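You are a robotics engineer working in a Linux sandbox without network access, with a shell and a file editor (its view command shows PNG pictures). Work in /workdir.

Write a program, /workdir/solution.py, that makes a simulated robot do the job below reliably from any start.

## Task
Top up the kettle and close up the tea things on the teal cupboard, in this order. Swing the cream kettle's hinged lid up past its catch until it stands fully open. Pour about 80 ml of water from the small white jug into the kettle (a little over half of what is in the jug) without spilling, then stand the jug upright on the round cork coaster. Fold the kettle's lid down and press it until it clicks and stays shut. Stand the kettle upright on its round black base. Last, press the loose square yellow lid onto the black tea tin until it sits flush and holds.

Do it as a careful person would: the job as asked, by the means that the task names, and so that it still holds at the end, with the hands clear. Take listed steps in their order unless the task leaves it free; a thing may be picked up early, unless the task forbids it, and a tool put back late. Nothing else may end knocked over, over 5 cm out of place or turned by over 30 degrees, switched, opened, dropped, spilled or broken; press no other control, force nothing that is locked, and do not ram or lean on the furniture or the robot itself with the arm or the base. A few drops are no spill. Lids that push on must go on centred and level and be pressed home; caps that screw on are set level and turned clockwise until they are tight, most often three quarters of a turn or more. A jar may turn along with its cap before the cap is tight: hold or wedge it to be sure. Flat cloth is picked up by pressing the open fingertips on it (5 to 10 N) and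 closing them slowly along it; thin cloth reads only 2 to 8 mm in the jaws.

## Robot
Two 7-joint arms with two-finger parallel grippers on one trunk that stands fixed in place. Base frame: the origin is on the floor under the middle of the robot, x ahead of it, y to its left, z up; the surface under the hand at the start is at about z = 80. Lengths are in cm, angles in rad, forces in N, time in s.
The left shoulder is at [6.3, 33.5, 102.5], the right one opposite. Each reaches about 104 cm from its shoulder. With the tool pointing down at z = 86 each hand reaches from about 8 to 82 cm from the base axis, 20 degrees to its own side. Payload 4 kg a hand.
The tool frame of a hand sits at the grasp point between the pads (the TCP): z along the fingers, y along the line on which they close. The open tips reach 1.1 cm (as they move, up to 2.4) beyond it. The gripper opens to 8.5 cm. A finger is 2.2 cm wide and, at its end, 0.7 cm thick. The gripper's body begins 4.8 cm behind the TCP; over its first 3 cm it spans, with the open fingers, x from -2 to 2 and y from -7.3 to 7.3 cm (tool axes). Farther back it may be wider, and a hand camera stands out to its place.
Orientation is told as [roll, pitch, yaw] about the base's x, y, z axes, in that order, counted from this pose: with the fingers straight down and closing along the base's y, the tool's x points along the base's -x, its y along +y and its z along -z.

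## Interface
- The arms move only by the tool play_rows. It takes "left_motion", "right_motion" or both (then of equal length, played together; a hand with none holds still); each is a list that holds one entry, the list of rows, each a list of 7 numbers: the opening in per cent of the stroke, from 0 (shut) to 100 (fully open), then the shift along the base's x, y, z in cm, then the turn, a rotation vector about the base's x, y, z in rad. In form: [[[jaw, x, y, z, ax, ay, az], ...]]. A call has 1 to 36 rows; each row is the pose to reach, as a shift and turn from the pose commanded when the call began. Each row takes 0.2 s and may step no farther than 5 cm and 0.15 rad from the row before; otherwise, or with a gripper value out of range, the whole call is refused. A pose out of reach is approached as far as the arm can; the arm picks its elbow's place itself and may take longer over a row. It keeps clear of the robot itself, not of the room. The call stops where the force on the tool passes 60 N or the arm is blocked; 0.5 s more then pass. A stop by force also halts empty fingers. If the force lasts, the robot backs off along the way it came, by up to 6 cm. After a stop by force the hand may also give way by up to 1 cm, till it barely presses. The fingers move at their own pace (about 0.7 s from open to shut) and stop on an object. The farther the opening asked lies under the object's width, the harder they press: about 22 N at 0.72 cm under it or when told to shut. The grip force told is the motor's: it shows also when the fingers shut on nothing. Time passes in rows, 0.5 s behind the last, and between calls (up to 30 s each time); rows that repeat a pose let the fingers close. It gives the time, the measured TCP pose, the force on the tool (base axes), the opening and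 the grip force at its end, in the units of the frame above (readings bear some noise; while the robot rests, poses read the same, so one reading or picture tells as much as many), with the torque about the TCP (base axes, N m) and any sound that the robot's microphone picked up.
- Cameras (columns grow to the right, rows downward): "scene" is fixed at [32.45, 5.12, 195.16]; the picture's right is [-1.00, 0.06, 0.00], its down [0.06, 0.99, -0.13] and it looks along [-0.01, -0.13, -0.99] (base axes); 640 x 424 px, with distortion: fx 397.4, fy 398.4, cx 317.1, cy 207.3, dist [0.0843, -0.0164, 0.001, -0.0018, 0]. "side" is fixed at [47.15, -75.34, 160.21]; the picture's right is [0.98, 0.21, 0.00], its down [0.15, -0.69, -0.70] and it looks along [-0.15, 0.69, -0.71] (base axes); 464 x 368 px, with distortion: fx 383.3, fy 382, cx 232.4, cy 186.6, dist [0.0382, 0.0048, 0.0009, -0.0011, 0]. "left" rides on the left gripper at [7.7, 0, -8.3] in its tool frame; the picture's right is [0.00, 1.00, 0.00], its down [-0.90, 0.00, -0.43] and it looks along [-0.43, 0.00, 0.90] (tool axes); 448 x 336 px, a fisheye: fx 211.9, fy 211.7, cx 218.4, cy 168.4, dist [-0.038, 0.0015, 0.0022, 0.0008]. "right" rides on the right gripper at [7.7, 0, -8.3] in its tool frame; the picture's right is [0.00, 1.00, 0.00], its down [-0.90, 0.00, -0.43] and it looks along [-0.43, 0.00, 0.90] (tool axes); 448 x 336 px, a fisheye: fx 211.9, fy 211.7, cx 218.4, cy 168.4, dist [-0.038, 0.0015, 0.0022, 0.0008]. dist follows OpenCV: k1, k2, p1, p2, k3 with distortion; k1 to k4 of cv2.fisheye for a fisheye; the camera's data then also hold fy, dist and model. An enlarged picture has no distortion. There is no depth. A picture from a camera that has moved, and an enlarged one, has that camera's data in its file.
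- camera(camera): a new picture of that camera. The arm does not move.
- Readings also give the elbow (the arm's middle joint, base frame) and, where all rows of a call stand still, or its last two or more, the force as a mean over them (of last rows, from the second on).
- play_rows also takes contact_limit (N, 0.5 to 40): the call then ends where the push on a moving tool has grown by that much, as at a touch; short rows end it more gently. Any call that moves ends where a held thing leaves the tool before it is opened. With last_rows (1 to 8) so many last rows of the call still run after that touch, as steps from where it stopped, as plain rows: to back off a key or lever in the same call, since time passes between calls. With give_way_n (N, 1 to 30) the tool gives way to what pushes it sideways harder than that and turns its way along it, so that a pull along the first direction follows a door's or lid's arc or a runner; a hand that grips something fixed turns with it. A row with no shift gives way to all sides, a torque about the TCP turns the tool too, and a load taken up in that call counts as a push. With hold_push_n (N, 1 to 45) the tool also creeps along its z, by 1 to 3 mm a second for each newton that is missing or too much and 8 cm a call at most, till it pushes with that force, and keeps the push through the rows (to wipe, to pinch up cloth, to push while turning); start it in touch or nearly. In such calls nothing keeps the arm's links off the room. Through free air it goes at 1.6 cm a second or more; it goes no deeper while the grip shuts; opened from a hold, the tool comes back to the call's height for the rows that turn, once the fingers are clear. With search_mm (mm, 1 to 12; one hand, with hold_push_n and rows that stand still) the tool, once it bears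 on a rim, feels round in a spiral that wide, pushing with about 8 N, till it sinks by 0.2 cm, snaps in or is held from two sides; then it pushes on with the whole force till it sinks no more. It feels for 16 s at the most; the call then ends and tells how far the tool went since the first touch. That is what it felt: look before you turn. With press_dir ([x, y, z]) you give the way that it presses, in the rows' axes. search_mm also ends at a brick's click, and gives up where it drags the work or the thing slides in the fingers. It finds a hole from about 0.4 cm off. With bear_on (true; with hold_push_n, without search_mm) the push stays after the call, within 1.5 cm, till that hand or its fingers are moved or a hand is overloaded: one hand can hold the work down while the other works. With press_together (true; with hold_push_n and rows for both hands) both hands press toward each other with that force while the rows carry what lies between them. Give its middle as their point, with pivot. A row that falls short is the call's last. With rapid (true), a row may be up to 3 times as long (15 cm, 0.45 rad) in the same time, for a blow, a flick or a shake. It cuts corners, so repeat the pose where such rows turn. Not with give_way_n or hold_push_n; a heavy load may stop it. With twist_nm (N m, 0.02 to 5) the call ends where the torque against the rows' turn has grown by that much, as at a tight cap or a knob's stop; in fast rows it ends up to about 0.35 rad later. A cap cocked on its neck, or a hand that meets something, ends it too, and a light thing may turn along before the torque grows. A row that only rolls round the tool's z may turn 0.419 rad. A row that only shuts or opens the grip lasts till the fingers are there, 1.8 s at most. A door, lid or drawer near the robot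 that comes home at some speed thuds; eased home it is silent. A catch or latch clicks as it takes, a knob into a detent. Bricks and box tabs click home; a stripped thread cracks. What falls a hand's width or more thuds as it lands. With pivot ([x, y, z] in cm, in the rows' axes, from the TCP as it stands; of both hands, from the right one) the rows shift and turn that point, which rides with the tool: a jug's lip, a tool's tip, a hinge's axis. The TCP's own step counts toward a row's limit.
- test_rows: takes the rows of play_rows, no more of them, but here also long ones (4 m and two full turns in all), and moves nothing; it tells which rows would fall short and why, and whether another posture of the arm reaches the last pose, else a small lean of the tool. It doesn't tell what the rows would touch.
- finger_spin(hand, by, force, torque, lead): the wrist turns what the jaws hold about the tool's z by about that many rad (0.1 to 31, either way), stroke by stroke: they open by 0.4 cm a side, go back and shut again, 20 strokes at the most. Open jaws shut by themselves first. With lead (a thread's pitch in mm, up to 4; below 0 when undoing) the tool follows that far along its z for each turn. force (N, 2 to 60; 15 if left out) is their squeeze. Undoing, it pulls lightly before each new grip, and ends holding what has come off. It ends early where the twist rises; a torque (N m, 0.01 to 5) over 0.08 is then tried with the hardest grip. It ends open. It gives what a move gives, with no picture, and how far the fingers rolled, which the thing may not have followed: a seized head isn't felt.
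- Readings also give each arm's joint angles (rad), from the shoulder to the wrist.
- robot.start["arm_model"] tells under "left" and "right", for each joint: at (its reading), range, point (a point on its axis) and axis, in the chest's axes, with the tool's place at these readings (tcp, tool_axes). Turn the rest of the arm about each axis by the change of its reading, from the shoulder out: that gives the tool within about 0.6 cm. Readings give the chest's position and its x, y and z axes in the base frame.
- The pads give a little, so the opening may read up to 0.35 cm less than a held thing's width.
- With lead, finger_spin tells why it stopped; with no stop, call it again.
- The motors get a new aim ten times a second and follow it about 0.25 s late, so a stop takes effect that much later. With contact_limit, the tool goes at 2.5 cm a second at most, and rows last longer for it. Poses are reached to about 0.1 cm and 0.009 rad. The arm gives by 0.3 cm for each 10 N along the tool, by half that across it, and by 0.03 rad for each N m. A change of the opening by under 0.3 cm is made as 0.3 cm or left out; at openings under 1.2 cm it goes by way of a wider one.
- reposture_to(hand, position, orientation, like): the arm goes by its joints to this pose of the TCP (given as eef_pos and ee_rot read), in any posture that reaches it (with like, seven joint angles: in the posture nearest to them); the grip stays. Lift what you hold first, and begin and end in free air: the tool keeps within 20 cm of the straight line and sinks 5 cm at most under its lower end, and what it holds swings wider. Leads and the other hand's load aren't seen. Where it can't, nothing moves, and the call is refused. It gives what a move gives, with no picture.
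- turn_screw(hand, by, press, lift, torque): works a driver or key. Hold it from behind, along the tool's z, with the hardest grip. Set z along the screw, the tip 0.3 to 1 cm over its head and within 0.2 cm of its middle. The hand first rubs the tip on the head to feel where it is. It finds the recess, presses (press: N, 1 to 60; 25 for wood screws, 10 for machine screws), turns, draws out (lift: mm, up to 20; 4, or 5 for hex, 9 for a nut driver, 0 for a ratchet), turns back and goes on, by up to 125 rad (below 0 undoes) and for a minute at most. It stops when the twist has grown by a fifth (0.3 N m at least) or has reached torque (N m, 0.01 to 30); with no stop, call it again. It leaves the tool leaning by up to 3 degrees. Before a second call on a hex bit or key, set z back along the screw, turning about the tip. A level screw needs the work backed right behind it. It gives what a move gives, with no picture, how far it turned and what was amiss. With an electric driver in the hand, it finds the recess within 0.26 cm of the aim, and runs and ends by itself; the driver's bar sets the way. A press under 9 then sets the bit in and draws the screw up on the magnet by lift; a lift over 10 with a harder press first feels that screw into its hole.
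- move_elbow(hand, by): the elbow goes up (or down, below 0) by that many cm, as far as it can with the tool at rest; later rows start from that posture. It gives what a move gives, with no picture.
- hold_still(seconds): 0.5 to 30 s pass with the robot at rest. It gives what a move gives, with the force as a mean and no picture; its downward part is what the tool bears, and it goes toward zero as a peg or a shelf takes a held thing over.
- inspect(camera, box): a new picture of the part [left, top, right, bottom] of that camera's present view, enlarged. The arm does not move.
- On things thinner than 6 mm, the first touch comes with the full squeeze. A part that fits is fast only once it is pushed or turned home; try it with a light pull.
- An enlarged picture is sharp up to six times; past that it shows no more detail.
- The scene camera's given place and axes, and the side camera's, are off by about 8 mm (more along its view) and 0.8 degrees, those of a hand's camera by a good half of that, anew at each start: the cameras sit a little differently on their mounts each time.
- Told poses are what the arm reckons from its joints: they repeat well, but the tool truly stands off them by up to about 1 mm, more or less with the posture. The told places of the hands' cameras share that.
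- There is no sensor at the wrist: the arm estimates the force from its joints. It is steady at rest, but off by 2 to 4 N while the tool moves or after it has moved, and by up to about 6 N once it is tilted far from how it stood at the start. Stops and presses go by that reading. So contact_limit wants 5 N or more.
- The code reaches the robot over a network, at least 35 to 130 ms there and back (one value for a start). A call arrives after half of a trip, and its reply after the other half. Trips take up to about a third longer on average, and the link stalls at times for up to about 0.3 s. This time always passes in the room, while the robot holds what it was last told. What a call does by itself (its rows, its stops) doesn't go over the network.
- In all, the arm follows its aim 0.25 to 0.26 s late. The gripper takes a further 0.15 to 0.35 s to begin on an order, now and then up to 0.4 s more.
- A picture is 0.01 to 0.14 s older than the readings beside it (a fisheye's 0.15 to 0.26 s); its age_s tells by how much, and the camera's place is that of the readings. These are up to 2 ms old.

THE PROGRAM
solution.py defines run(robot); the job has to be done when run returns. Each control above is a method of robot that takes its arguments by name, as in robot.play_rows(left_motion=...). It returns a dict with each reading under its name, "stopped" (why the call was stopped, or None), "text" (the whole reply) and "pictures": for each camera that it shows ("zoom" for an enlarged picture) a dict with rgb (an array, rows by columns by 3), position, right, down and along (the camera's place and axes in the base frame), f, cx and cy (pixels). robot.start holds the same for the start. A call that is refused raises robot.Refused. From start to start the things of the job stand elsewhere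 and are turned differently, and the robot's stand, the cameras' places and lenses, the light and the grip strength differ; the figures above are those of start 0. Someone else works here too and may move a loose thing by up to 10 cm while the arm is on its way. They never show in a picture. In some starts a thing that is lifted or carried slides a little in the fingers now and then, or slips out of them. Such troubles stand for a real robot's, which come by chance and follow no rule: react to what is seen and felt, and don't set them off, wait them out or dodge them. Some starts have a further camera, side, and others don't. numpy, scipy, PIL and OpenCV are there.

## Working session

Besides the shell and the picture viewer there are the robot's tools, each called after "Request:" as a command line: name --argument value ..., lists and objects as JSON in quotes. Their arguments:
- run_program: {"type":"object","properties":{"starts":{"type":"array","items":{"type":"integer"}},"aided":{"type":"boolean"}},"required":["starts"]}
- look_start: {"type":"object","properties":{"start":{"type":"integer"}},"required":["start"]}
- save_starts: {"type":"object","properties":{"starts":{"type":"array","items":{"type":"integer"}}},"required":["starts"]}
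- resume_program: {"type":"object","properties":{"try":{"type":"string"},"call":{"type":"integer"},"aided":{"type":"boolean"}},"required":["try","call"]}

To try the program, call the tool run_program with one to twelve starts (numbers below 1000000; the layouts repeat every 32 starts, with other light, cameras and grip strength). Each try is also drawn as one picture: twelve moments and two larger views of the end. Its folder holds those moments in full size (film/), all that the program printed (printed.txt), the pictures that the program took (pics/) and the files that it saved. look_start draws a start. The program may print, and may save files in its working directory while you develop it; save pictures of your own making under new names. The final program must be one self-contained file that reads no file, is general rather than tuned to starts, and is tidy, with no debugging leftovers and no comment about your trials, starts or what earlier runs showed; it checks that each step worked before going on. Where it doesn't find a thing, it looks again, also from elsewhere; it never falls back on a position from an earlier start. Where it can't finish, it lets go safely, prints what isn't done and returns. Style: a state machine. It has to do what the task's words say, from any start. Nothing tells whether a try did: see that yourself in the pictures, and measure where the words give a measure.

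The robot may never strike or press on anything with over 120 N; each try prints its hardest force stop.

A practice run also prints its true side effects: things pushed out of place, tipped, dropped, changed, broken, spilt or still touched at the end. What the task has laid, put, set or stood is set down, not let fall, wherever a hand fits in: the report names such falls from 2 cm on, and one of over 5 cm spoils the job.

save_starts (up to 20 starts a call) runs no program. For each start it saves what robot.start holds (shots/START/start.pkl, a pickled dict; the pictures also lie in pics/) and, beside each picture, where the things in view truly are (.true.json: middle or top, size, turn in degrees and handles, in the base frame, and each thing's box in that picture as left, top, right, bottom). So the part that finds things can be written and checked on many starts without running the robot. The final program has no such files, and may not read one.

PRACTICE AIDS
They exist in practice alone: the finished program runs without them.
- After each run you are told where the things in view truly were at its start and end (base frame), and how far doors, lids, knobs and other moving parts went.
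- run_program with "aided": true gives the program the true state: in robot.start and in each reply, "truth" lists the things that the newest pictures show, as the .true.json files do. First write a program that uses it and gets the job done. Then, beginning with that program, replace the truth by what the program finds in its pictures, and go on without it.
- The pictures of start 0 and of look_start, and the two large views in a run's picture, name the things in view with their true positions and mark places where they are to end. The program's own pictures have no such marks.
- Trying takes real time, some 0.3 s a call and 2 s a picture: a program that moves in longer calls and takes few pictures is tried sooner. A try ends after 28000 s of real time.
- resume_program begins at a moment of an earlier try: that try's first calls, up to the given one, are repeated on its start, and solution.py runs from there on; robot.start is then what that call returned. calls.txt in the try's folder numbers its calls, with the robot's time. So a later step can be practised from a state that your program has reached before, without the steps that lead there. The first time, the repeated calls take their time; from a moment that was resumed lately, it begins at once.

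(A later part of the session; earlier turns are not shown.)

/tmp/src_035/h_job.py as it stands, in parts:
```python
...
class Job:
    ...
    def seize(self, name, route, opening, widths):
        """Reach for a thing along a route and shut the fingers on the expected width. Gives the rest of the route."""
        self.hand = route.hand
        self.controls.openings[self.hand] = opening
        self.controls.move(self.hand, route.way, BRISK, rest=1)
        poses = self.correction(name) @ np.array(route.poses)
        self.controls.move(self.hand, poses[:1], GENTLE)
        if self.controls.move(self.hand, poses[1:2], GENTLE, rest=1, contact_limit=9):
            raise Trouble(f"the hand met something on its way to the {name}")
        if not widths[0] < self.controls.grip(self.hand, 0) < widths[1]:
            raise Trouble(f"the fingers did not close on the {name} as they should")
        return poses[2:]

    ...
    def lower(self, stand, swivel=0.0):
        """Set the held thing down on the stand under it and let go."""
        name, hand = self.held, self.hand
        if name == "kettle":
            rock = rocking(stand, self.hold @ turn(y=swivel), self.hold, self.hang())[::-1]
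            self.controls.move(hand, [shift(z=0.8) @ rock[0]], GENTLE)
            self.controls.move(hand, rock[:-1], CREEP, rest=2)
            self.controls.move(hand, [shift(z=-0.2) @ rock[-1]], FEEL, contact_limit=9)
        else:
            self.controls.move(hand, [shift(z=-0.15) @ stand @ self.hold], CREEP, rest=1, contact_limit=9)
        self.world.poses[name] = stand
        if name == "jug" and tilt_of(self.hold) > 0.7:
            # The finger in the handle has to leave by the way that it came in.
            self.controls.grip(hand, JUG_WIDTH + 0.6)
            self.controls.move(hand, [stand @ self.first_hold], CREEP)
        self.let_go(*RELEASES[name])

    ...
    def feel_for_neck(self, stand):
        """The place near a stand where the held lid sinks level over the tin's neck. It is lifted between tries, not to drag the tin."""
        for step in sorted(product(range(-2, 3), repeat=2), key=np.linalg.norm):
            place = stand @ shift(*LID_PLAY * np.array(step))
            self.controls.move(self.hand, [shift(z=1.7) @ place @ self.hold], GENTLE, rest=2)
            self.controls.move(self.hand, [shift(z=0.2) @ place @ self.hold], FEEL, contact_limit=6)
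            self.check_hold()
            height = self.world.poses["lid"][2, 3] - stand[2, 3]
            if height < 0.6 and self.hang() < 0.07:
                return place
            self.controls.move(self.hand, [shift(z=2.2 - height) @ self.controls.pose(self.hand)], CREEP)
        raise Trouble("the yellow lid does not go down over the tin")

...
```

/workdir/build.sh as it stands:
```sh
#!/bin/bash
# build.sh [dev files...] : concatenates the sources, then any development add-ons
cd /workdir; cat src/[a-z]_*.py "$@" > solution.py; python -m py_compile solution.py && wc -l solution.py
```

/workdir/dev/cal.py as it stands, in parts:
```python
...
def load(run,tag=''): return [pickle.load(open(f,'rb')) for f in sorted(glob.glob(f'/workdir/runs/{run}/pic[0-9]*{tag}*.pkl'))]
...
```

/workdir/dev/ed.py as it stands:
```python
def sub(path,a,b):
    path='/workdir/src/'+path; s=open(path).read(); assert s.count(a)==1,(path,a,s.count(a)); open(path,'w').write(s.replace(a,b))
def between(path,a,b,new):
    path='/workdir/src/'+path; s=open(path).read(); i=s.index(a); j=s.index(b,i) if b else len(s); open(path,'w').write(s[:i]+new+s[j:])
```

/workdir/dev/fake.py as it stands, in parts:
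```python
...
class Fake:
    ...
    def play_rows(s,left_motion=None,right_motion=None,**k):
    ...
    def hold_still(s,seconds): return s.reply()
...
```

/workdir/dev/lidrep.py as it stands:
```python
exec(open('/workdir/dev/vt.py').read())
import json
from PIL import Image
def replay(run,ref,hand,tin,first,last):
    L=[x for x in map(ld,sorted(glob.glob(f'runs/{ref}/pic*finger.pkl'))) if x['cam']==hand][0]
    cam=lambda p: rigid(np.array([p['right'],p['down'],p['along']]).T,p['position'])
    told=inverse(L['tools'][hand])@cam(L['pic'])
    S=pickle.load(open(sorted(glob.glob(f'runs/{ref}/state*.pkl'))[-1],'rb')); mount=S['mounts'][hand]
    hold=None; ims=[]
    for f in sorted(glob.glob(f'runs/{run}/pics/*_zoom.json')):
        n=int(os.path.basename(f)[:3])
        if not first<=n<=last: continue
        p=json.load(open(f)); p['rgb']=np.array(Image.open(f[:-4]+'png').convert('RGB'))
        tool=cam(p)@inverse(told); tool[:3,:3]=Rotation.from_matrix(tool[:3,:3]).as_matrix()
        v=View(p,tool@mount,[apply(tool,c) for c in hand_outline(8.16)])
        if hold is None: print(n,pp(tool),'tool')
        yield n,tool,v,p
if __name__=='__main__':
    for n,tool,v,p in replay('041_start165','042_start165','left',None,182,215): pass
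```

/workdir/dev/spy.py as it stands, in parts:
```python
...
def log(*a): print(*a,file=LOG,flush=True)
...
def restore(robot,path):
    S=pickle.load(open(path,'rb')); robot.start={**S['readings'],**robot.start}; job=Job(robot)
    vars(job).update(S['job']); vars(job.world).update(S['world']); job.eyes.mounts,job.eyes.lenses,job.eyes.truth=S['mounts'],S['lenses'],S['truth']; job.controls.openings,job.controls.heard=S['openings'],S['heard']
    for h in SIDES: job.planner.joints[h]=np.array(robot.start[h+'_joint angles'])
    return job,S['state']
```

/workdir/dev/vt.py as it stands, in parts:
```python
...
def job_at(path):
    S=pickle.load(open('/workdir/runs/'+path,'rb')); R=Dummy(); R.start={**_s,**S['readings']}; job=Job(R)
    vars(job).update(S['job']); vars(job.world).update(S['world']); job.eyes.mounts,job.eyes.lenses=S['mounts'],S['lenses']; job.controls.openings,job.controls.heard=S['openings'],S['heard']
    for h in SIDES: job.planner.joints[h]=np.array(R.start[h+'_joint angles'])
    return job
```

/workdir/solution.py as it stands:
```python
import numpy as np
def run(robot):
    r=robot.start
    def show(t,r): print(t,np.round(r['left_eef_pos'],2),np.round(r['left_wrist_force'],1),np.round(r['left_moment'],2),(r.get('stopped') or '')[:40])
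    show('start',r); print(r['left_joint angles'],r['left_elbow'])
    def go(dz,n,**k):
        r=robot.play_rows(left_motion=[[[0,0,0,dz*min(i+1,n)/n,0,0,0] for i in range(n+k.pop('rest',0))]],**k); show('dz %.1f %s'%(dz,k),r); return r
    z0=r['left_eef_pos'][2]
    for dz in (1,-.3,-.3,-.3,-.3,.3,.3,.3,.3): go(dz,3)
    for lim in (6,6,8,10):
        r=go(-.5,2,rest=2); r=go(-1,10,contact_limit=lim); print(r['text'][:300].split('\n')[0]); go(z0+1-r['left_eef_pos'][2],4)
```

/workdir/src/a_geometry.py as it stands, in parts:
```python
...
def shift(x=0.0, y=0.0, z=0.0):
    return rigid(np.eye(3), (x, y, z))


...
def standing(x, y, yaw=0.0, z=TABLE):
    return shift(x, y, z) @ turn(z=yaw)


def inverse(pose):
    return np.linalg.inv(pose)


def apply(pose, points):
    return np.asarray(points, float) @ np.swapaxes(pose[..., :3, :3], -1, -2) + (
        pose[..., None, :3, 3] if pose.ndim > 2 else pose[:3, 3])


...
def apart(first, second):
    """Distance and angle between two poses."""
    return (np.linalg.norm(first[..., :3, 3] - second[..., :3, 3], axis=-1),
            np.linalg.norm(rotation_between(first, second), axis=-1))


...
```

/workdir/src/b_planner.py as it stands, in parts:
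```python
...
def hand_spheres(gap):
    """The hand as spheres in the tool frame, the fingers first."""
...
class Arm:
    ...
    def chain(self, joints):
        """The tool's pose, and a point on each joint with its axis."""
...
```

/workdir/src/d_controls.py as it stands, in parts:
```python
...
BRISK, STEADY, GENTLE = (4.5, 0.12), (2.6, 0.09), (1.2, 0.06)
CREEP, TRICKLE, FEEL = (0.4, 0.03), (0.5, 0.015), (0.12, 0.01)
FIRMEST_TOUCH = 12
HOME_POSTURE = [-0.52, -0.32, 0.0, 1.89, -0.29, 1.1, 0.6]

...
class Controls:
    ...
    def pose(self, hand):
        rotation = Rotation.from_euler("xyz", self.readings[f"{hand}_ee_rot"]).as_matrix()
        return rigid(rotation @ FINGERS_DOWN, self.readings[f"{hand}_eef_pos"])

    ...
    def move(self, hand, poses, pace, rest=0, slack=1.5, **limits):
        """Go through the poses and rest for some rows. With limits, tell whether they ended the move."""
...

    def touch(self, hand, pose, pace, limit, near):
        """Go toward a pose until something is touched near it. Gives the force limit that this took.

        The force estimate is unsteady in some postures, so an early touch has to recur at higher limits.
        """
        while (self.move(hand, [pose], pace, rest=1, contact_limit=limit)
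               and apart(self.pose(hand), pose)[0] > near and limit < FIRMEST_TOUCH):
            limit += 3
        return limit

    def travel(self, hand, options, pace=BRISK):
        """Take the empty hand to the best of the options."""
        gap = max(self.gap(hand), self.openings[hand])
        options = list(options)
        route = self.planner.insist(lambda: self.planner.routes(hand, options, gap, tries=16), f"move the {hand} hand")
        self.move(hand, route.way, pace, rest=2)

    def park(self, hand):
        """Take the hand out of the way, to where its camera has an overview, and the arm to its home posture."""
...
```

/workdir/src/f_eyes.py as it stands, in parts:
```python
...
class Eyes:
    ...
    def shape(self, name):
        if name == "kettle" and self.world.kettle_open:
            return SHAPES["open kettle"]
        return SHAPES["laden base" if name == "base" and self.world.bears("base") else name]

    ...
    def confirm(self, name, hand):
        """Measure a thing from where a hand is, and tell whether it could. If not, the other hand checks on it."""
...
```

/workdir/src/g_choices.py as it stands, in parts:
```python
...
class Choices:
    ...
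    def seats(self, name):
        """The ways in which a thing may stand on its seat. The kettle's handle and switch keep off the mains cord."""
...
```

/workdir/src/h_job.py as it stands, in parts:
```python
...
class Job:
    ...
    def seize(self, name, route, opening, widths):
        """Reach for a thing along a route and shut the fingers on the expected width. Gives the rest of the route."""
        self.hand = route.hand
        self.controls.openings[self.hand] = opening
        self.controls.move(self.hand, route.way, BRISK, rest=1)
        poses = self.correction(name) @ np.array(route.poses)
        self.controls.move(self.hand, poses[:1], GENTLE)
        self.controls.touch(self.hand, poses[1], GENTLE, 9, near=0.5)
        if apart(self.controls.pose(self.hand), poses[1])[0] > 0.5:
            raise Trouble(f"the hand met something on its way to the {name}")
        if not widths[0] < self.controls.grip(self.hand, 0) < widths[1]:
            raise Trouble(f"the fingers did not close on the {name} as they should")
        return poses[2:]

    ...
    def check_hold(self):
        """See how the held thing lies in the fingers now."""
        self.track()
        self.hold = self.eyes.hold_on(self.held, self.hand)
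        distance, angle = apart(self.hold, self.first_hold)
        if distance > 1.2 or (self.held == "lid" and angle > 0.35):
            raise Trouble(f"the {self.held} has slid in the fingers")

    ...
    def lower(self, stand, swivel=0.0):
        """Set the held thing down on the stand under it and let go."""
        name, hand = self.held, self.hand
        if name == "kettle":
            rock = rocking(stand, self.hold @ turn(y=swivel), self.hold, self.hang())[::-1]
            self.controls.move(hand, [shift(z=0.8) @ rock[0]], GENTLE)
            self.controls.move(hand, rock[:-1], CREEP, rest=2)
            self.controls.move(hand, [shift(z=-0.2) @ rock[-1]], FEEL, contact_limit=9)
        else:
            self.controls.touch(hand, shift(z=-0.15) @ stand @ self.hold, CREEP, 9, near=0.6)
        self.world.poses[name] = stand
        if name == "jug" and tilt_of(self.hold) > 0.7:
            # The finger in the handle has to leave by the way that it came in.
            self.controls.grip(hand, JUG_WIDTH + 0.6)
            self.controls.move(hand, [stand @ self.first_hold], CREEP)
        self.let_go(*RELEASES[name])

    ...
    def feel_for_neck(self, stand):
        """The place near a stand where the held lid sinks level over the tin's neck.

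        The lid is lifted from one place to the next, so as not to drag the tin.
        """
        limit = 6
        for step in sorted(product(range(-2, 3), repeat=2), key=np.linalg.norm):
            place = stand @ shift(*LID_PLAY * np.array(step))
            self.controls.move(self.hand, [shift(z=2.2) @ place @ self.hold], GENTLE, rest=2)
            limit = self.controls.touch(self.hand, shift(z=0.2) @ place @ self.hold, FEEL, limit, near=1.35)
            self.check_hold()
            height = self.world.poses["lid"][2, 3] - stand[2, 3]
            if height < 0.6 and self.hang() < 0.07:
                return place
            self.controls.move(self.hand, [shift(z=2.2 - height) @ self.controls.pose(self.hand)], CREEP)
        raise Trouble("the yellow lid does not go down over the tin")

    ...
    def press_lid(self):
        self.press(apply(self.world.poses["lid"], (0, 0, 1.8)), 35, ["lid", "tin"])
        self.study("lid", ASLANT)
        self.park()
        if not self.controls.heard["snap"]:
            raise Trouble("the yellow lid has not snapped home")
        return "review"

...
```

```bash
cd /workdir; cat dev/r_go.py; ls runs/042_start165/state*; cat > dev/r_lid.py <<'E'
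def run(robot):
    job,state=restore(robot,'/workdir/runs/042_start165/state175.pkl'); job.state='set_lid'
    job.controls.heard['snap']=0
    W=job.world; W.poses['jug']=standing(33.2,24.5,np.radians(-17),80.6); job.hand='left'; job.held='lid'; job.controls.openings['left']=0
    tool=job.controls.pose('left'); W.poses['lid']=standing(61.3,8.7,np.radians(-109),tool[2,3]-2.1)
    job.hold=job.first_hold=inverse(W.poses['lid'])@tool; job.check_hold()
    t=job.controls.touch
    def touch(*a,**k): r=t(*a,**k); log('   limit',r); return r
    job.controls.touch=touch
    stand=min((s for s,_ in job.choices.seats('lid')),key=lambda s:apart(s,W.poses['lid'])[1])
    job.lower(job.feel_for_neck(stand)); job.eyes.confirm('lid','left'); job.park(); print(job.press_lid())
E
./build.sh dev/spy.py dev/r_lid.py
python - <<'E'
import ast,re,glob
src=''.join(open(f).read() for f in sorted(glob.glob('/workdir/src/[a-h]_*.py'))); T=ast.parse(src)
names={n.name for n in ast.walk(T) if isinstance(n,(ast.FunctionDef,ast.ClassDef))}|{n.id for n in ast.walk(T) if isinstance(n,ast.Name) and isinstance(n.ctx,ast.Store)}|{a.asname or a.name for n in ast.walk(T) if isinstance(n,(ast.Import,ast.ImportFrom)) for a in n.names}|{n.attr for n in ast.walk(T) if isinstance(n,ast.Attribute) and isinstance(n.ctx,ast.Store)}
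used={n.id for n in ast.walk(T) if isinstance(n,ast.Name) and isinstance(n.ctx,ast.Load)}|{n.attr for n in ast.walk(T) if isinstance(n,ast.Attribute) and isinstance(n.ctx,ast.Load)}
print(sorted(names-used)); print([i for i,l in enumerate(src.split('\n')) if len(l)>120])
E
```

```text
def run(robot):
    global Job
    job,state=restore(robot,STATE)
    job.resume_at=getattr(job,'resume_at','arrange')
    for n in STOP: setattr(job,n,lambda:'done')
    survey=job.survey
    def first(): job.survey=survey; job.visits['survey']=0; return state
    job.survey=first; Job=lambda robot:job
    plain_run(robot)
runs/042_start165/state000.pkl
runs/042_start165/state022.pkl
runs/042_start165/state037.pkl
runs/042_start165/state056.pkl
runs/042_start165/state063.pkl
runs/042_start165/state078.pkl
runs/042_start165/state086.pkl
runs/042_start165/state094.pkl
runs/042_start165/state102.pkl
runs/042_start165/state107.pkl
runs/042_start165/state118.pkl
runs/042_start165/state139.pkl
runs/042_start165/state145.pkl
runs/042_start165/state175.pkl
runs/042_start165/state185.pkl
1869 solution.py
['_', '__init__', 'arrange', 'check_jug', 'check_kettle', 'close_lid', 'move_kettle', 'open_lid', 'pour', 'press_lid', 'review', 'run', 'set_jug', 'set_lid', 'take_jug']
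[]
```

Request:
resume_program --try "041_start165" --call 209 --aided true

```text
start 165: the program crashed; ended at 590 s after 103 calls; force stops 0; side effects: tea tin/cap is still touched; picture: runs/044_start165/film.png
truly, at the start (base frame, cm): kettle lid middle [53.4, -9.7, 99.9], turned to -0.0 degrees (shut 0.0, open 82.0); milk jug middle [29.9, 2.3, 85.0], turned -100.0 degrees; kettle middle [50.6, -9.6, 89.8], turned 180.0 degrees; coaster middle [33.2, 24.5, 80.3], turned 106.0 degrees; electric kettle base top [35.8, -39.0, 81.7], turned 22.0 degrees; tea tin middle [61.3, 9.1, 85.6], turned -19.0 degrees; kettle switch middle [48.2, 0.1, 82.2], turned to -0.0 degrees (shut 0.0, open 14.0); lid middle [46.0, 27.0, 80.9], turned 0.0 degrees; kettle base middle [35.8, -39.0, 81.1], turned -68.0 degrees
truly, at the end (base frame, cm): kettle lid middle [36.1, -39.2, 101.5], turned to -0.0 degrees (shut 0.0, open 82.0); milk jug middle [34.9, 24.0, 85.6], turned -17.0 degrees; kettle middle [35.3, -41.9, 91.4], turned -105.0 degrees; coaster middle [33.2, 24.5, 80.3], turned 106.0 degrees; tea tin middle [61.2, 9.2, 85.6], turned -18.0 degrees; lid middle [61.0, 8.8, 92.9], turned -108.0 degrees; dial middle [57.0, 38.0, 84.8], turned to 0.0 degrees (shut 0.0, open 355.0); kitchen timer middle [57.0, 38.0, 81.7], turned -90.0 degrees; kettle plug middle [66.8, -46.0, 98.0], turned -90.0 degrees; kettle cord middle [55.6, -40.6, 86.7]; kettle switch middle [25.3, -41.7, 83.8], turned to 0.0 degrees (shut 0.0, open 14.0); kettle base middle [35.8, -39.0, 81.1], turned -68.0 degrees; teaspoon middle [35.0, 37.0, 80.7], turned 10.0 degrees
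truly, parts that move: kettle lid turns from 0 (shut) to 82 (open) degrees: -0 at the start, -0 to -0 on the way, -0 at the end; kettle switch turns from 0 (shut) to 14 (open) degrees: -0 at the start, -0 to -0 on the way, 0 at the end; dial turns from 0 (shut) to 355 (open) degrees: 0 at the start, 0 to 0 on the way, 0 at the end
Traceback (most recent call last):
  File "solution.py", line 1869, in run
    job.lower(job.feel_for_neck(stand)); job.eyes.confirm('lid','left'); job.park(); print(job.press_lid())
              ~~~~~~~~~~~~~~~~~^^^^^^^
  File "solution.py", line 1542, in feel_for_neck
    raise Trouble("the yellow lid does not go down over the tin")
<run_path>.Trouble: the yellow lid does not go down over the tin
```

```bash
cd /workdir; cut -c1-140 runs/044_start165/log.txt | head -50
```

```text
   000 l held_lid (61.3 8.7 92.2 y-109 t2) moved 0.1/2 gap 8.16 s0.98/62 err [ 0.02 -0.06  0.01] y0 true tilt 3
     ~ 3 stopped in row 4 (left hand): the force on the tool changed by as much as was asked; the commanded pose now lies on the row's line,
     ~ 4 stopped in row 8 (left hand): the force on the tool changed by as much as was asked; the commanded pose now lies on the row's line,
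     ~ 5 stopped in row 8 (left hand): the force on the tool changed by as much as was asked; the commanded pose now lies on the row's line,
   limit 12
   001 l held_lid (61.2 9.1 91.7 y-109 t1) moved 0.0/1 gap 8.16 s0.98/63 err [0.03 0.01 0.07] y0 true tilt 2
     ~ 9 stopped in row 10 (left hand): the force on the tool changed by as much as was asked; the commanded pose now lies on the row's line
   limit 12
   002 l held_lid (61.3 9.2 92.0 y-109 t2) moved 0.0/0 gap 8.16 s0.97/63 err [-0.01  0.03 -0.03] y0 true tilt 2
     ~ 13 stopped in row 6 (left hand): the force on the tool changed by as much as was asked; the commanded pose now lies on the row's line
   limit 12
   003 l held_lid (61.1 9.1 92.0 y-109 t1) moved 0.0/0 gap 8.16 s0.97/61 err [-0.06 -0.07  0.06] y0 true tilt 1
     ~ 17 stopped in row 11 (left hand): the force on the tool changed by as much as was asked; the commanded pose now lies on the row's lin
   limit 12
   004 l held_lid (61.3 9.2 92.0 y-108 t2) moved 0.0/0 gap 8.16 s0.97/61 err [-0.01 -0.04  0.05] y1 true tilt 3
     ~ 21 stopped in row 6 (left hand): the force on the tool changed by as much as was asked; the commanded pose now lies on the row's line
   limit 12
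   005 l held_lid (61.2 9.0 92.5 y-109 t1) moved 0.1/1 gap 8.16 s0.98/61 err [0.01 0.05 0.06] y0 true tilt 1
     ~ 25 stopped in row 4 (left hand): the force on the tool changed by as much as was asked; the commanded pose now lies on the row's line
   limit 12
   006 l held_lid (61.2 9.3 92.2 y-109 t1) moved 0.0/1 gap 8.16 s1.00/60 err [0.07 0.13 0.  ] y-0 true tilt 1
     ~ 29 stopped in row 9 (left hand): the force on the tool changed by as much as was asked; the commanded pose now lies on the row's line
   limit 12
   007 l held_lid (61.3 9.3 92.1 y-109 t1) moved 0.0/0 gap 8.16 s1.00/61 err [ 0.01  0.14 -0.02] y0 true tilt 2
   limit 12
   008 l held_lid (61.1 9.2 90.6 y-108 t11) moved 0.1/10 gap 8.16 s0.95/62 err [-0.01  0.    0.06] y-0 true tilt 11
     ~ 37 stopped in row 12 (left hand): the force on the tool changed by as much as was asked; the commanded pose now lies on the row's lin
   limit 12
   009 l held_lid (61.1 8.6 92.0 y-109 t2) moved 0.0/1 gap 8.16 s0.97/60 err [-0.05 -0.02  0.07] y1 true tilt 3
     ~ 41 stopped in row 8 (left hand): the force on the tool changed by as much as was asked; the commanded pose now lies on the row's line
   limit 12
   010 l held_lid (61.0 8.8 92.3 y-110 t1) moved 0.0/0 gap 8.16 s0.97/61 err [-0.02  0.01 -0.01] y0 true tilt 2
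     ~ 45 stopped in row 7 (left hand): the force on the tool changed by as much as was asked; the commanded pose now lies on the row's line
   limit 12
   011 l held_lid (60.9 9.2 92.2 y-109 t0) moved 0.0/0 gap 8.16 s0.97/60 err [-0.05 -0.02  0.02] y0 true tilt 1
     ~ 49 stopped in row 10 (left hand): the force on the tool changed by as much as was asked; the commanded pose now lies on the row's lin
   limit 12
   012 l held_lid (61.1 9.1 92.1 y-108 t2) moved 0.0/0 gap 8.16 s0.97/60 err [-0.05  0.03  0.07] y1 true tilt 3
     ~ 53 stopped in row 9 (left hand): the force on the tool changed by as much as was asked; the commanded pose now lies on the row's line
   limit 12
   013 l held_lid (61.0 9.1 92.2 y-108 t2) moved 0.0/0 gap 8.16 s0.97/61 err [-0.05 -0.04  0.04] y0 true tilt 2
     ~ 57 stopped in row 8 (left hand): the force on the tool changed by as much as was asked; the commanded pose now lies on the row's line
   limit 12
   014 l held_lid (61.0 9.2 92.2 y-109 t2) moved 0.0/1 gap 8.16 s0.97/61 err [-0.01 -0.01  0.04] y1 true tilt 2
     ~ 61 stopped in row 11 (left hand): the force on the tool changed by as much as was asked; the commanded pose now lies on the row's lin
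   limit 12
   015 l held_lid (61.1 9.1 92.3 y-109 t3) moved 0.0/0 gap 8.16 s0.97/61 err [0.05 0.01 0.12] y0 true tilt 3
     ~ 65 stopped in row 6 (left hand): the force on the tool changed by as much as was asked; the commanded pose now lies on the row's line
   limit 12
   016 l held_lid (60.9 9.2 92.2 y-109 t1) moved 0.0/0 gap 8.16 s0.97/60 err [0.01 0.02 0.04] y-0 true tilt 1
```

```bash
cd /workdir; ls runs/041_start169/pics | grep zoom.png | cut -c1-3 | tr '\n' ' '; cat > /tmp/t.py <<'E'
__name__='x'
exec(open('/workdir/dev/lidrep.py').read())
for n,tool,v,p in replay('041_start169','042_start169','left',None,150,362): pass
E
python /tmp/t.py | tr '\n' ';' | sed 's/ tool//g'
cat > solution.py <<'E'
import numpy as np
np.set_printoptions(precision=3,suppress=True,linewidth=200)
def run(robot):
    r=robot.start
    def show(t,r): print(t,np.round(r['left_eef_pos'],2),np.round(r['left_wrist_force'],1),np.array(r['left_joint angles']),r['left_finger_gap'],r['left_gripper_force'],(r.get('stopped') or '')[:20])
    show('start',r)
    def go(dz,n,dx=0,**k):
        r=robot.play_rows(left_motion=[[[0,dx*min(i+1,n)/n,0,dz*min(i+1,n)/n,0,0,0] for i in range(n+k.pop('rest',0))]],**k); show('dz %.1f %s'%(dz,k),r); return r
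    for _ in range(4): show('still',robot.hold_still(seconds=.5))
    go(2,4)
    for _ in range(3): show('still',robot.hold_still(seconds=.5))
    for _ in range(3): go(-1,8,contact_limit=6); go(.5,2)
    go(1,4,dx=-4)
    for _ in range(2): show('still',robot.hold_still(seconds=.5))
    for _ in range(2): go(-1,8,contact_limit=6); go(1,2)
    go(0,4,dx=4)
    show('elbow',robot.move_elbow(hand='left',by=-6))
    for _ in range(2): show('still',robot.hold_still(seconds=.5))
    for _ in range(2): go(-1,8,contact_limit=6); go(1,2)
    robot.camera(camera='scene')
E
```

```text
005 006 012 013 030 032 039 050 052 060 070 072 080 086 090 091 098 101 102 110 111 119 129 132 137 143 144 147 148 156 157 163 167 172 177 181 182 185 189 193 198 202 206 211 215 219 224 228 232 236 241 245 249 253 258 262 266 270 275 279 283 287 312 316 321 326 329 330 333 338 348 352 353 156 (52.6 -56.9 116.9 y90 t29);157 (52.6 -56.9 116.9 y90 t29);163 (45.7 27.7 93.1 y-45 t0);167 (57.5 7.5 101.6 y-45 t0);172 (51.0 22.0 90.5 y-2 t0);177 (50.9 22.0 84.5 y-1 t0);181 (37.9 -42.1 116.0 y0 t32);182 (62.6 1.6 94.5 y71 t1);185 (62.5 1.6 91.8 y71 t1);189 (62.6 1.5 93.1 y70 t4);193 (62.8 1.5 92.9 y71 t1);198 (62.6 1.6 93.1 y71 t4);202 (62.7 1.7 92.5 y71 t1);206 (62.7 1.4 92.7 y70 t5);211 (62.5 1.4 92.9 y70 t5);215 (62.8 1.6 92.7 y70 t4);219 (62.5 1.6 92.8 y70 t4);224 (62.6 1.2 92.8 y70 t4);228 (62.8 1.4 92.7 y70 t3);232 (62.4 1.7 93.0 y70 t2);236 (62.7 1.8 92.5 y70 t4);241 (62.7 1.2 92.8 y71 t1);245 (62.4 1.2 92.9 y71 t4);249 (62.9 1.3 92.9 y70 t6);253 (62.2 1.5 93.0 y70 t8);258 (62.9 1.6 92.8 y70 t8);262 (62.4 1.8 93.0 y70 t10);266 (62.9 1.8 92.8 y70 t10);270 (62.6 2.0 92.8 y70 t11);275 (62.7 1.3 92.8 y70 t11);279 (62.3 1.5 92.8 y70 t13);283 (63.0 1.9 92.7 y70 t14);287 (62.5 2.1 92.9 y70 t15);312 (45.7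 27.8 93.2 y-45 t0);316 (57.4 7.5 101.7 y-45 t0);321 (51.0 22.1 90.5 y-3 t0);326 (50.8 22.1 84.6 y-2 t0);329 (37.9 -42.2 116.0 y0 t32);330 (62.5 1.6 94.5 y70 t0);333 (62.6 1.6 91.8 y70 t3);338 (62.6 1.8 97.4 y70 t1);348 (58.2 5.3 104.4 y-86 t29);352 (38.0 41.9 116.0 y0 t32);353 (37.9 -42.2 116.0 y0 t32);
```

Request:
resume_program --try "041_start165" --call 209

```text
start 165: the program ran to its end; ended at 484 s after 30 calls; force stops 0; side effects: tea tin/cap is still touched; picture: runs/045_start165/film.png
truly, at the start (base frame, cm): kettle lid middle [53.4, -9.7, 99.9], turned to -0.0 degrees (shut 0.0, open 82.0); milk jug middle [29.9, 2.3, 85.0], turned -100.0 degrees; kettle middle [50.6, -9.6, 89.8], turned 180.0 degrees; coaster middle [33.2, 24.5, 80.3], turned 106.0 degrees; electric kettle base top [35.8, -39.0, 81.7], turned 22.0 degrees; tea tin middle [61.3, 9.1, 85.6], turned -19.0 degrees; kettle switch middle [48.2, 0.1, 82.2], turned to -0.0 degrees (shut 0.0, open 14.0); lid middle [46.0, 27.0, 80.9], turned 0.0 degrees; kettle base middle [35.8, -39.0, 81.1], turned -68.0 degrees
truly, at the end (base frame, cm): kettle lid middle [36.1, -39.2, 101.5], turned to -0.0 degrees (shut 0.0, open 82.0); milk jug middle [34.9, 24.0, 85.6], turned -17.0 degrees; kettle middle [35.3, -41.9, 91.4], turned -105.0 degrees; coaster middle [33.2, 24.5, 80.3], turned 106.0 degrees; tea tin middle [61.3, 9.1, 85.6], turned -19.0 degrees; lid middle [61.3, 8.7, 95.2], turned -109.0 degrees; dial middle [57.0, 38.0, 84.8], turned to 0.0 degrees (shut 0.0, open 355.0); kitchen timer middle [57.0, 38.0, 81.7], turned -90.0 degrees; kettle plug middle [66.8, -46.0, 98.0], turned -90.0 degrees; kettle cord middle [55.6, -40.6, 86.7];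 kettle switch middle [25.3, -41.7, 83.8], turned to 0.0 degrees (shut 0.0, open 14.0); kettle base middle [35.8, -39.0, 81.1], turned -68.0 degrees; teaspoon middle [35.0, 37.0, 80.7], turned 10.0 degrees
truly, parts that move: kettle lid turns from 0 (shut) to 82 (open) degrees: -0 at the start, -0 to -0 on the way, -0 at the end; kettle switch turns from 0 (shut) to 14 (open) degrees: -0 at the start, -0 to -0 on the way, 0 at the end; dial turns from 0 (shut) to 355 (open) degrees: 0 at the start, 0 to 0 on the way, 0 at the end
ll [61.23  8.55 96.33] [-1.5 -0.6 -0.1] [ 0.257  0.864 -0.677  0.974  0.709  1.515  1.079] 8.16 23.7 
dz -1.0 {'contact_limit': 6} [61.22  8.54 95.31] [-0.3  0.2  0.7] [ 0.255  0.871 -0.674  0.993  0.71   1.494  1.066] 8.16 24.3 
dz 0.5 {} [61.22  8.52 95.91] [ 0.  -0.6  0.8] [ 0.257  0.864 -0.674  0.983  0.709  1.503  1.072] 8.16 23.6 
dz -1.0 {'contact_limit': 6} [61.22  8.57 94.92] [0.3 0.3 1.9] [ 0.253  0.873 -0.67   1.002  0.71   1.484  1.063] 8.16 23.9 
dz 0.5 {} [61.21  8.48 95.34] [0.  0.3 0.3] [ 0.257  0.871 -0.67   0.991  0.709  1.494  1.068] 8.16 23.8 
dz -1.0 {'contact_limit': 6} [61.21  8.53 94.41] [-0.8  1.2  2.1] [ 0.253  0.874 -0.667  1.014  0.712  1.468  1.056] 8.16 23.9 
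dz 0.5 {} [61.22  8.57 94.85] [0.5 1.2 1.1] [ 0.255  0.873 -0.668  1.002  0.709  1.482  1.063] 8.16 23.6 
dz 1.0 {} [57.29  8.58 95.91] [2.1 0.3 1.5] [ 0.241  0.785 -0.684  1.15   0.679  1.442  0.993] 8.16 23.6 
still [57.3   8.56 95.86] [2.1 0.3 1.4] [ 0.241  0.787 -0.684  1.15   0.679  1.442  0.995] 8.16 23.7 
still [57.3   8.56 95.87] [2.2 0.3 1.2] [ 0.241  0.787 -0.684  1.15   0.679  1.442  0.995] 8.16 24.3 
dz -1.0 {'contact_limit': 6} [57.32  8.54 94.84] [1.6 0.6 1.5] [ 0.241  0.794 -0.679  1.168  0.684  1.419  0.984] 8.16 23.5 
dz 1.0 {} [57.29  8.48 95.97] [ 1.  -0.1  0.6] [ 0.243  0.785 -0.682  1.148  0.675  1.443  0.995] 8.16 23.4 
dz -1.0 {'contact_limit': 6} [57.26  8.56 94.9 ] [ 1.1 -0.1  0.8] [ 0.241  0.792 -0.677  1.169  0.681  1.417  0.984] 8.16 23.6 
dz 1.0 {} [57.26  8.5  95.87] [0.9 0.7 0.2] [ 0.244  0.785 -0.679  1.15   0.675  1.44   0.995] 8.16 24.0 
dz 0.0 {} [61.22  8.49 95.9 ] [ 0.4 -0.1 -0.1] [ 0.264  0.86  -0.654  0.983  0.693  1.499  1.08 ] 8.16 23.9 
elbow [61.23  8.53 95.92] [-0.5  0.3  1.3] [ 0.12   1.045 -1.241  0.976  1.152  1.726  0.899] 8.16 23.8 
still [61.23  8.53 95.92] [-0.2  0.2  0.8] [ 0.122  1.045 -1.239  0.972  1.152  1.728  0.901] 8.16 23.7 
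still [61.23  8.51 95.9 ] [-0.2  0.1  0.8] [ 0.122  1.045 -1.239  0.974  1.152  1.726  0.901] 8.16 24.0 
dz -1.0 {'contact_limit': 6} [61.23  8.52 95.5 ] [-0.2  0.  -0.2] [ 0.12   1.051 -1.236  0.979  1.15   1.721  0.897] 8.16 23.5 stopped in row 5 (le
dz 1.0 {} [61.23  8.52 96.65] [ 1.  -0.6  0.6] [ 0.127  1.037 -1.234  0.956  1.143  1.738  0.913] 8.16 23.8 
dz -1.0 {'contact_limit': 6} [61.23  8.5  95.62] [-0.4 -0.9  2.2] [ 0.12   1.045 -1.229  0.981  1.145  1.716  0.899] 8.16 23.7 
dz 1.0 {} [61.23  8.51 96.5 ] [-1.3 -0.6 -0.1] [ 0.127  1.035 -1.227  0.96   1.138  1.733  0.915] 8.16 24.3
```

```bash
cd /workdir; head -12 runs/045_start165/printed.txt; ls runs/045_start165/pics | tail -3; ls runs/045_start165/film; python - <<'E'
import cv2,glob,numpy as np
a=cv2.imread(sorted(glob.glob('runs/045_start165/pics/*scene.png'))[-1]); b=cv2.imread(sorted(glob.glob('runs/045_start165/film/*.png'))[0]); print(a.shape,b.shape)
cv2.imwrite('v/a.png',np.hstack([a,cv2.resize(b,(int(b.shape[1]*a.shape[0]/b.shape[0]),a.shape[0]))]))
exec(open('/workdir/dev/vt.py').read())
job=job_at('042_start165/state175.pkl'); P=job.planner; print('wall',job.world.wall)
for q in([0.25, 0.878, -0.677, 1.012, 0.717, 1.471, 1.054],[ 0.12,1.051,-1.236,0.979,1.15,1.721,0.897]):
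    tool,pts,ax=P.arms['left'].chain(np.array([q])); print(tool[0],pts[0][[1,3,5]]); s=hand_spheres(8.16); c=apply(tool[0],s[:,:3]); print((c[:,0]+s[:,3]))
E
```

```text
start [61.21  8.51 94.38] [0.3 1.  0.6] [ 0.25   0.878 -0.677  1.012  0.717  1.471  1.054] 8.16 23.9 
still [61.21  8.52 94.36] [0.5 0.8 0.5] [ 0.25   0.878 -0.677  1.012  0.717  1.473  1.054] 8.16 24.1 
still [61.21  8.52 94.36] [0.6 0.9 0.4] [ 0.25   0.878 -0.677  1.012  0.717  1.473  1.054] 8.16 23.5 
still [61.21  8.52 94.36] [0.5 0.8 0.5] [ 0.25   0.878 -0.677  1.012  0.717  1.473  1.054] 8.16 24.0 
still [61.21  8.52 94.36] [0.6 0.9 0.3] [ 0.25   0.878 -0.677  1.012  0.717  1.473  1.054] 8.16 23.9 
dz 2.0 {} [61.22  8.54 96.33] [-1.1 -0.5  0.3] [ 0.257  0.864 -0.677  0.972  0.709  1.517  1.077] 8.16 23.9 
still [61.23  8.54 96.33] [-1.8 -0.5  0.2] [ 0.257  0.864 -0.677  0.974  0.709  1.515  1.077] 8.16 23.6 
still [61.23  8.54 96.33] [-1.5 -0.5  0.1] [ 0.257  0.864 -0.677  0.974  0.709  1.515  1.077] 8.16 23.8 
still [61.23  8.55 96.33] [-1.5 -0.6 -0.1] [ 0.257  0.864 -0.677  0.974  0.709  1.515  1.079] 8.16 23.7 
dz -1.0 {'contact_limit': 6} [61.22  8.54 95.31] [-0.3  0.2  0.7] [ 0.255  0.871 -0.674  0.993  0.71   1.494  1.066] 8.16 24.3 
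dz 0.5 {} [61.22  8.52 95.91] [ 0.  -0.6  0.8] [ 0.257  0.864 -0.674  0.983  0.709  1.503  1.072] 8.16 23.6 
dz -1.0 {'contact_limit': 6} [61.22  8.57 94.92] [0.3 0.3 1.9] [ 0.253  0.873 -0.67   1.002  0.71   1.484  1.063] 8.16 23.9 
276_scene.json
276_scene.png
00_443s.png
01_443s.png
02_468s.png
03_468s.png
04_468s.png
05_468s.png
06_484s.png
07_484s.png
08_484s.png
09_484s.png
10_484s.png
11_484s.png
(424, 640, 3) (400, 640, 3)
wall 68.2
[[-0.31 -0.94  0.1  61.23]
 [-0.93  0.33  0.19  8.45]
 [-0.21 -0.04 -0.98 94.37]
 [ 0.    0.    0.    1.  ]] [[  6.14  33.53 102.46]
 [ 37.3   25.72 129.65]
 [ 58.06   2.65 124.61]]
[66.47 58.2  67.08 57.68 67.44 57.35 67.31 57.22 64.32 60.92 64.21 61.94 64.05 61.79 62.43 56.77 59.71 60.55 59.6  63.82 63.57 63.48 63.67 63.46 63.64]
[[-0.31 -0.94  0.1  61.21]
 [-0.93  0.33  0.19  8.52]
 [-0.21 -0.03 -0.98 95.45]
 [ 0.    0.    0.    1.  ]] [[  6.07  33.54 102.46]
 [ 42.08  29.63 123.89]
 [ 58.13   2.65 125.68]]
[66.45 58.18 67.07 57.67 67.44 57.34 67.32 57.22 64.32 60.92 64.21 61.95 64.06 61.8  62.46 56.79 59.72 60.57 59.62 63.83 63.59 63.51 63.71 63.51 63.71]
```

View /workdir/v/a.png

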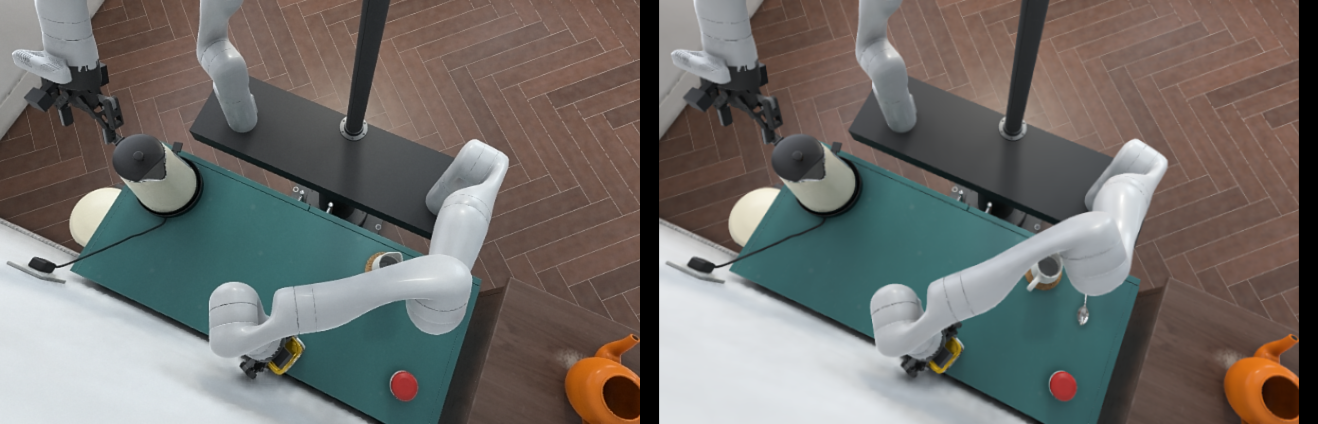

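```bash
cd /workdir; cat > solution.py <<'E'
import numpy as np
np.set_printoptions(precision=3,suppress=True,linewidth=200)
def run(robot):
    r=robot.start
    def show(t,r): print(t,np.round(r['left_eef_pos'],2),np.round(r['left_wrist_force'],1),np.round(r['left_moment'],2),(r.get('stopped') or '')[:20])
    def go(d,n=2,rot=(0,0,0),**k):
        r=robot.play_rows(left_motion=[[[0,*(np.r_[d,rot]*min(i+1,n)/n)] for i in range(n+2)]],**k); show(str(d),r); return r
    go((-.8,0,0)); go((0,0,1))
    for _ in range(4): go((.3,0,0))
    go((-1.5,0,0)); go((0,0,0),4,(0,0,.32))
    for _ in range(7):
        r=go((.3,0,0))
        if r['left_wrist_force'][0]<-7: break
    print(r['left_ee_rot'])
    go((-1.5,0,0))
    for _ in range(2): go((0,0,-1),8,contact_limit=6); go((0,0,1))
E
```

```text
(no output)
```

Request:
resume_program --try "041_start165" --call 209

```text
start 165: the program ran to its end; ended at 471 s after 17 calls; force stops 0; side effects: tea tin/cap is still touched; picture: runs/046_start165/film.png
truly, at the start (base frame, cm): kettle lid middle [53.4, -9.7, 99.9], turned to -0.0 degrees (shut 0.0, open 82.0); milk jug middle [29.9, 2.3, 85.0], turned -100.0 degrees; kettle middle [50.6, -9.6, 89.8], turned 180.0 degrees; coaster middle [33.2, 24.5, 80.3], turned 106.0 degrees; electric kettle base top [35.8, -39.0, 81.7], turned 22.0 degrees; tea tin middle [61.3, 9.1, 85.6], turned -19.0 degrees; kettle switch middle [48.2, 0.1, 82.2], turned to -0.0 degrees (shut 0.0, open 14.0); lid middle [46.0, 27.0, 80.9], turned 0.0 degrees; kettle base middle [35.8, -39.0, 81.1], turned -68.0 degrees
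truly, at the end (base frame, cm): kettle lid middle [36.1, -39.2, 101.5], turned to -0.0 degrees (shut 0.0, open 82.0); milk jug middle [34.9, 24.0, 85.6], turned -17.0 degrees; kettle middle [35.3, -41.9, 91.4], turned -105.0 degrees; coaster middle [33.2, 24.5, 80.3], turned 106.0 degrees; tea tin middle [61.3, 9.1, 85.6], turned -19.0 degrees; lid middle [59.9, 8.7, 94.1], turned -91.0 degrees; dial middle [57.0, 38.0, 84.8], turned to 0.0 degrees (shut 0.0, open 355.0); kitchen timer middle [57.0, 38.0, 81.7], turned -90.0 degrees; kettle plug middle [66.8, -46.0, 98.0], turned -90.0 degrees; kettle cord middle [55.6, -40.6, 86.7]; kettle switch middle [25.3, -41.7, 83.8], turned to 0.0 degrees (shut 0.0, open 14.0); kettle base middle [35.8, -39.0, 81.1], turned -68.0 degrees; teaspoon middle [35.0, 37.0, 80.7], turned 10.0 degrees
truly, parts that move: kettle lid turns from 0 (shut) to 82 (open) degrees: -0 at the start, -0 to -0 on the way, -0 at the end; kettle switch turns from 0 (shut) to 14 (open) degrees: -0 at the start, -0 to -0 on the way, 0 at the end; dial turns from 0 (shut) to 355 (open) degrees: 0 at the start, 0 to 0 on the way, 0 at the end
(-0.8, 0, 0) [60.47  8.49 94.44] [1.4 0.7 0.7] [0.11 0.08 0.06] 
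(0, 0, 1) [60.45  8.5  95.41] [1.9 0.5 1.4] [0.2  0.05 0.09] 
(0.3, 0, 0) [60.74  8.53 95.38] [1.7 0.4 1.5] [0.25 0.15 0.15] 
(0.3, 0, 0) [61.08  8.55 95.41] [1.7 0.2 1.8] [0.26 0.18 0.15] 
(0.3, 0, 0) [61.24  8.53 95.43] [-0.7  0.3  2.3] [0.22 0.14 0.08] 
(0.3, 0, 0) [61.27  8.54 95.39] [-9.2  2.5  2.5] [ 0.11 -0.24  0.09] 
(-1.5, 0, 0) [60.2   8.53 95.41] [1.9 0.6 0.1] [0.15 0.25 0.13] 
(0, 0, 0) [60.19  8.51 95.36] [0.6 0.3 0.3] [0.22 0.01 0.21] 
(0.3, 0, 0) [60.48  8.5  95.38] [0.5 0.2 0.9] [0.19 0.05 0.16] 
(0.3, 0, 0) [60.73  8.5  95.43] [0.1 0.6 1.3] [ 0.13 -0.02  0.16] 
(0.3, 0, 0) [60.97  8.56 95.34] [-2.8  1.6  1.1] [-0.03 -0.13  0.24] 
(0.3, 0, 0) [60.99  8.53 95.31] [-8.5  2.9  0.8] [-0.03 -0.33  0.37] 
[-0.045, -0.213, 1.569]
(-1.5, 0, 0) [59.87  8.51 95.38] [0.9 0.6 0.7] [0.04 0.03 0.13] 
(0, 0, -1) [59.87  8.54 94.38] [1.5 0.3 1.2] [0.   0.05 0.24] 
(0, 0, 1) [59.89  8.57 95.38] [ 0.8 -0.5  0.6] [ 0.15 -0.12  0.11] 
(0, 0, -1) [59.91  8.52 94.37] [ 0.4 -0.4  1.5] [ 0.15 -0.2   0.31] 
(0, 0, 1) [59.89  8.55 95.43] [ 0.5 -0.6  0.4] [ 0.19 -0.08 -0.04]
```

```bash
cd /workdir; cat > /tmp/e2.py <<'E'
exec(open('/workdir/dev/ed.py').read())
between('d_controls.py','    def touch(self','    def travel(self','')
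sub('d_controls.py','FIRMEST_TOUCH = 12\n','')
sub('h_job.py','''        self.controls.touch(self.hand, poses[1], GENTLE, 9, near=0.5)
        if apart(self.controls.pose(self.hand), poses[1])[0] > 0.5:
''','''        if self.controls.move(self.hand, poses[1:2], GENTLE, rest=1, contact_limit=9):
''')
sub('h_job.py','''            self.controls.touch(hand, shift(z=-0.15) @ stand @ self.hold, CREEP, 9, near=0.6)
''','''            self.controls.move(hand, [shift(z=-0.15) @ stand @ self.hold], CREEP, rest=1, contact_limit=9)
''')
sub('h_job.py','        limit = 6\n','')
sub('h_job.py','''[shift(z=2.2) @ place @ self.hold], GENTLE, rest=2)
            limit = self.controls.touch(self.hand, shift(z=0.2) @ place @ self.hold, FEEL, limit, near=1.35)
''','''[shift(z=1.7) @ place @ self.hold], GENTLE, rest=2)
            self.controls.move(self.hand, [shift(z=0.2) @ place @ self.hold], FEEL, contact_limit=6)
''')
E
python /tmp/e2.py; python - <<'E'
import glob,pickle,numpy as np,collections
C=collections.Counter()
for d in sorted(glob.glob('runs/03[5689]_*')+glob.glob('runs/04[02]_*')):
    fs=sorted(glob.glob(d+'/state*.pkl'))
    if len(fs)<3: continue
    S=pickle.load(open(fs[-1],'rb')); T=S['truth']
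    if 'kettle plug' in T: C[T['kettle plug']['centre'][0],round(S['world']['wall']-T['kettle plug']['centre'][0],2)]+=1; sz=T['kettle plug']['size']
print(sorted(C.items()),sz,list(T))
E
```

```text
[((66.8, np.float64(1.4)), 35), ((66.8, np.float64(1.9)), 1), ((71.8, np.float64(1.4)), 5)] [3.6, 4.0, 4.3] ['kettle lid', 'milk jug', 'kettle', 'coaster', 'electric kettle base', 'tea tin', 'lid', 'teaspoon', 'dial', 'teapot', 'kitchen timer', 'kettle plug', 'kettle base', 'kettle switch', 'kettle cord', 'left tea cupboard door']
```

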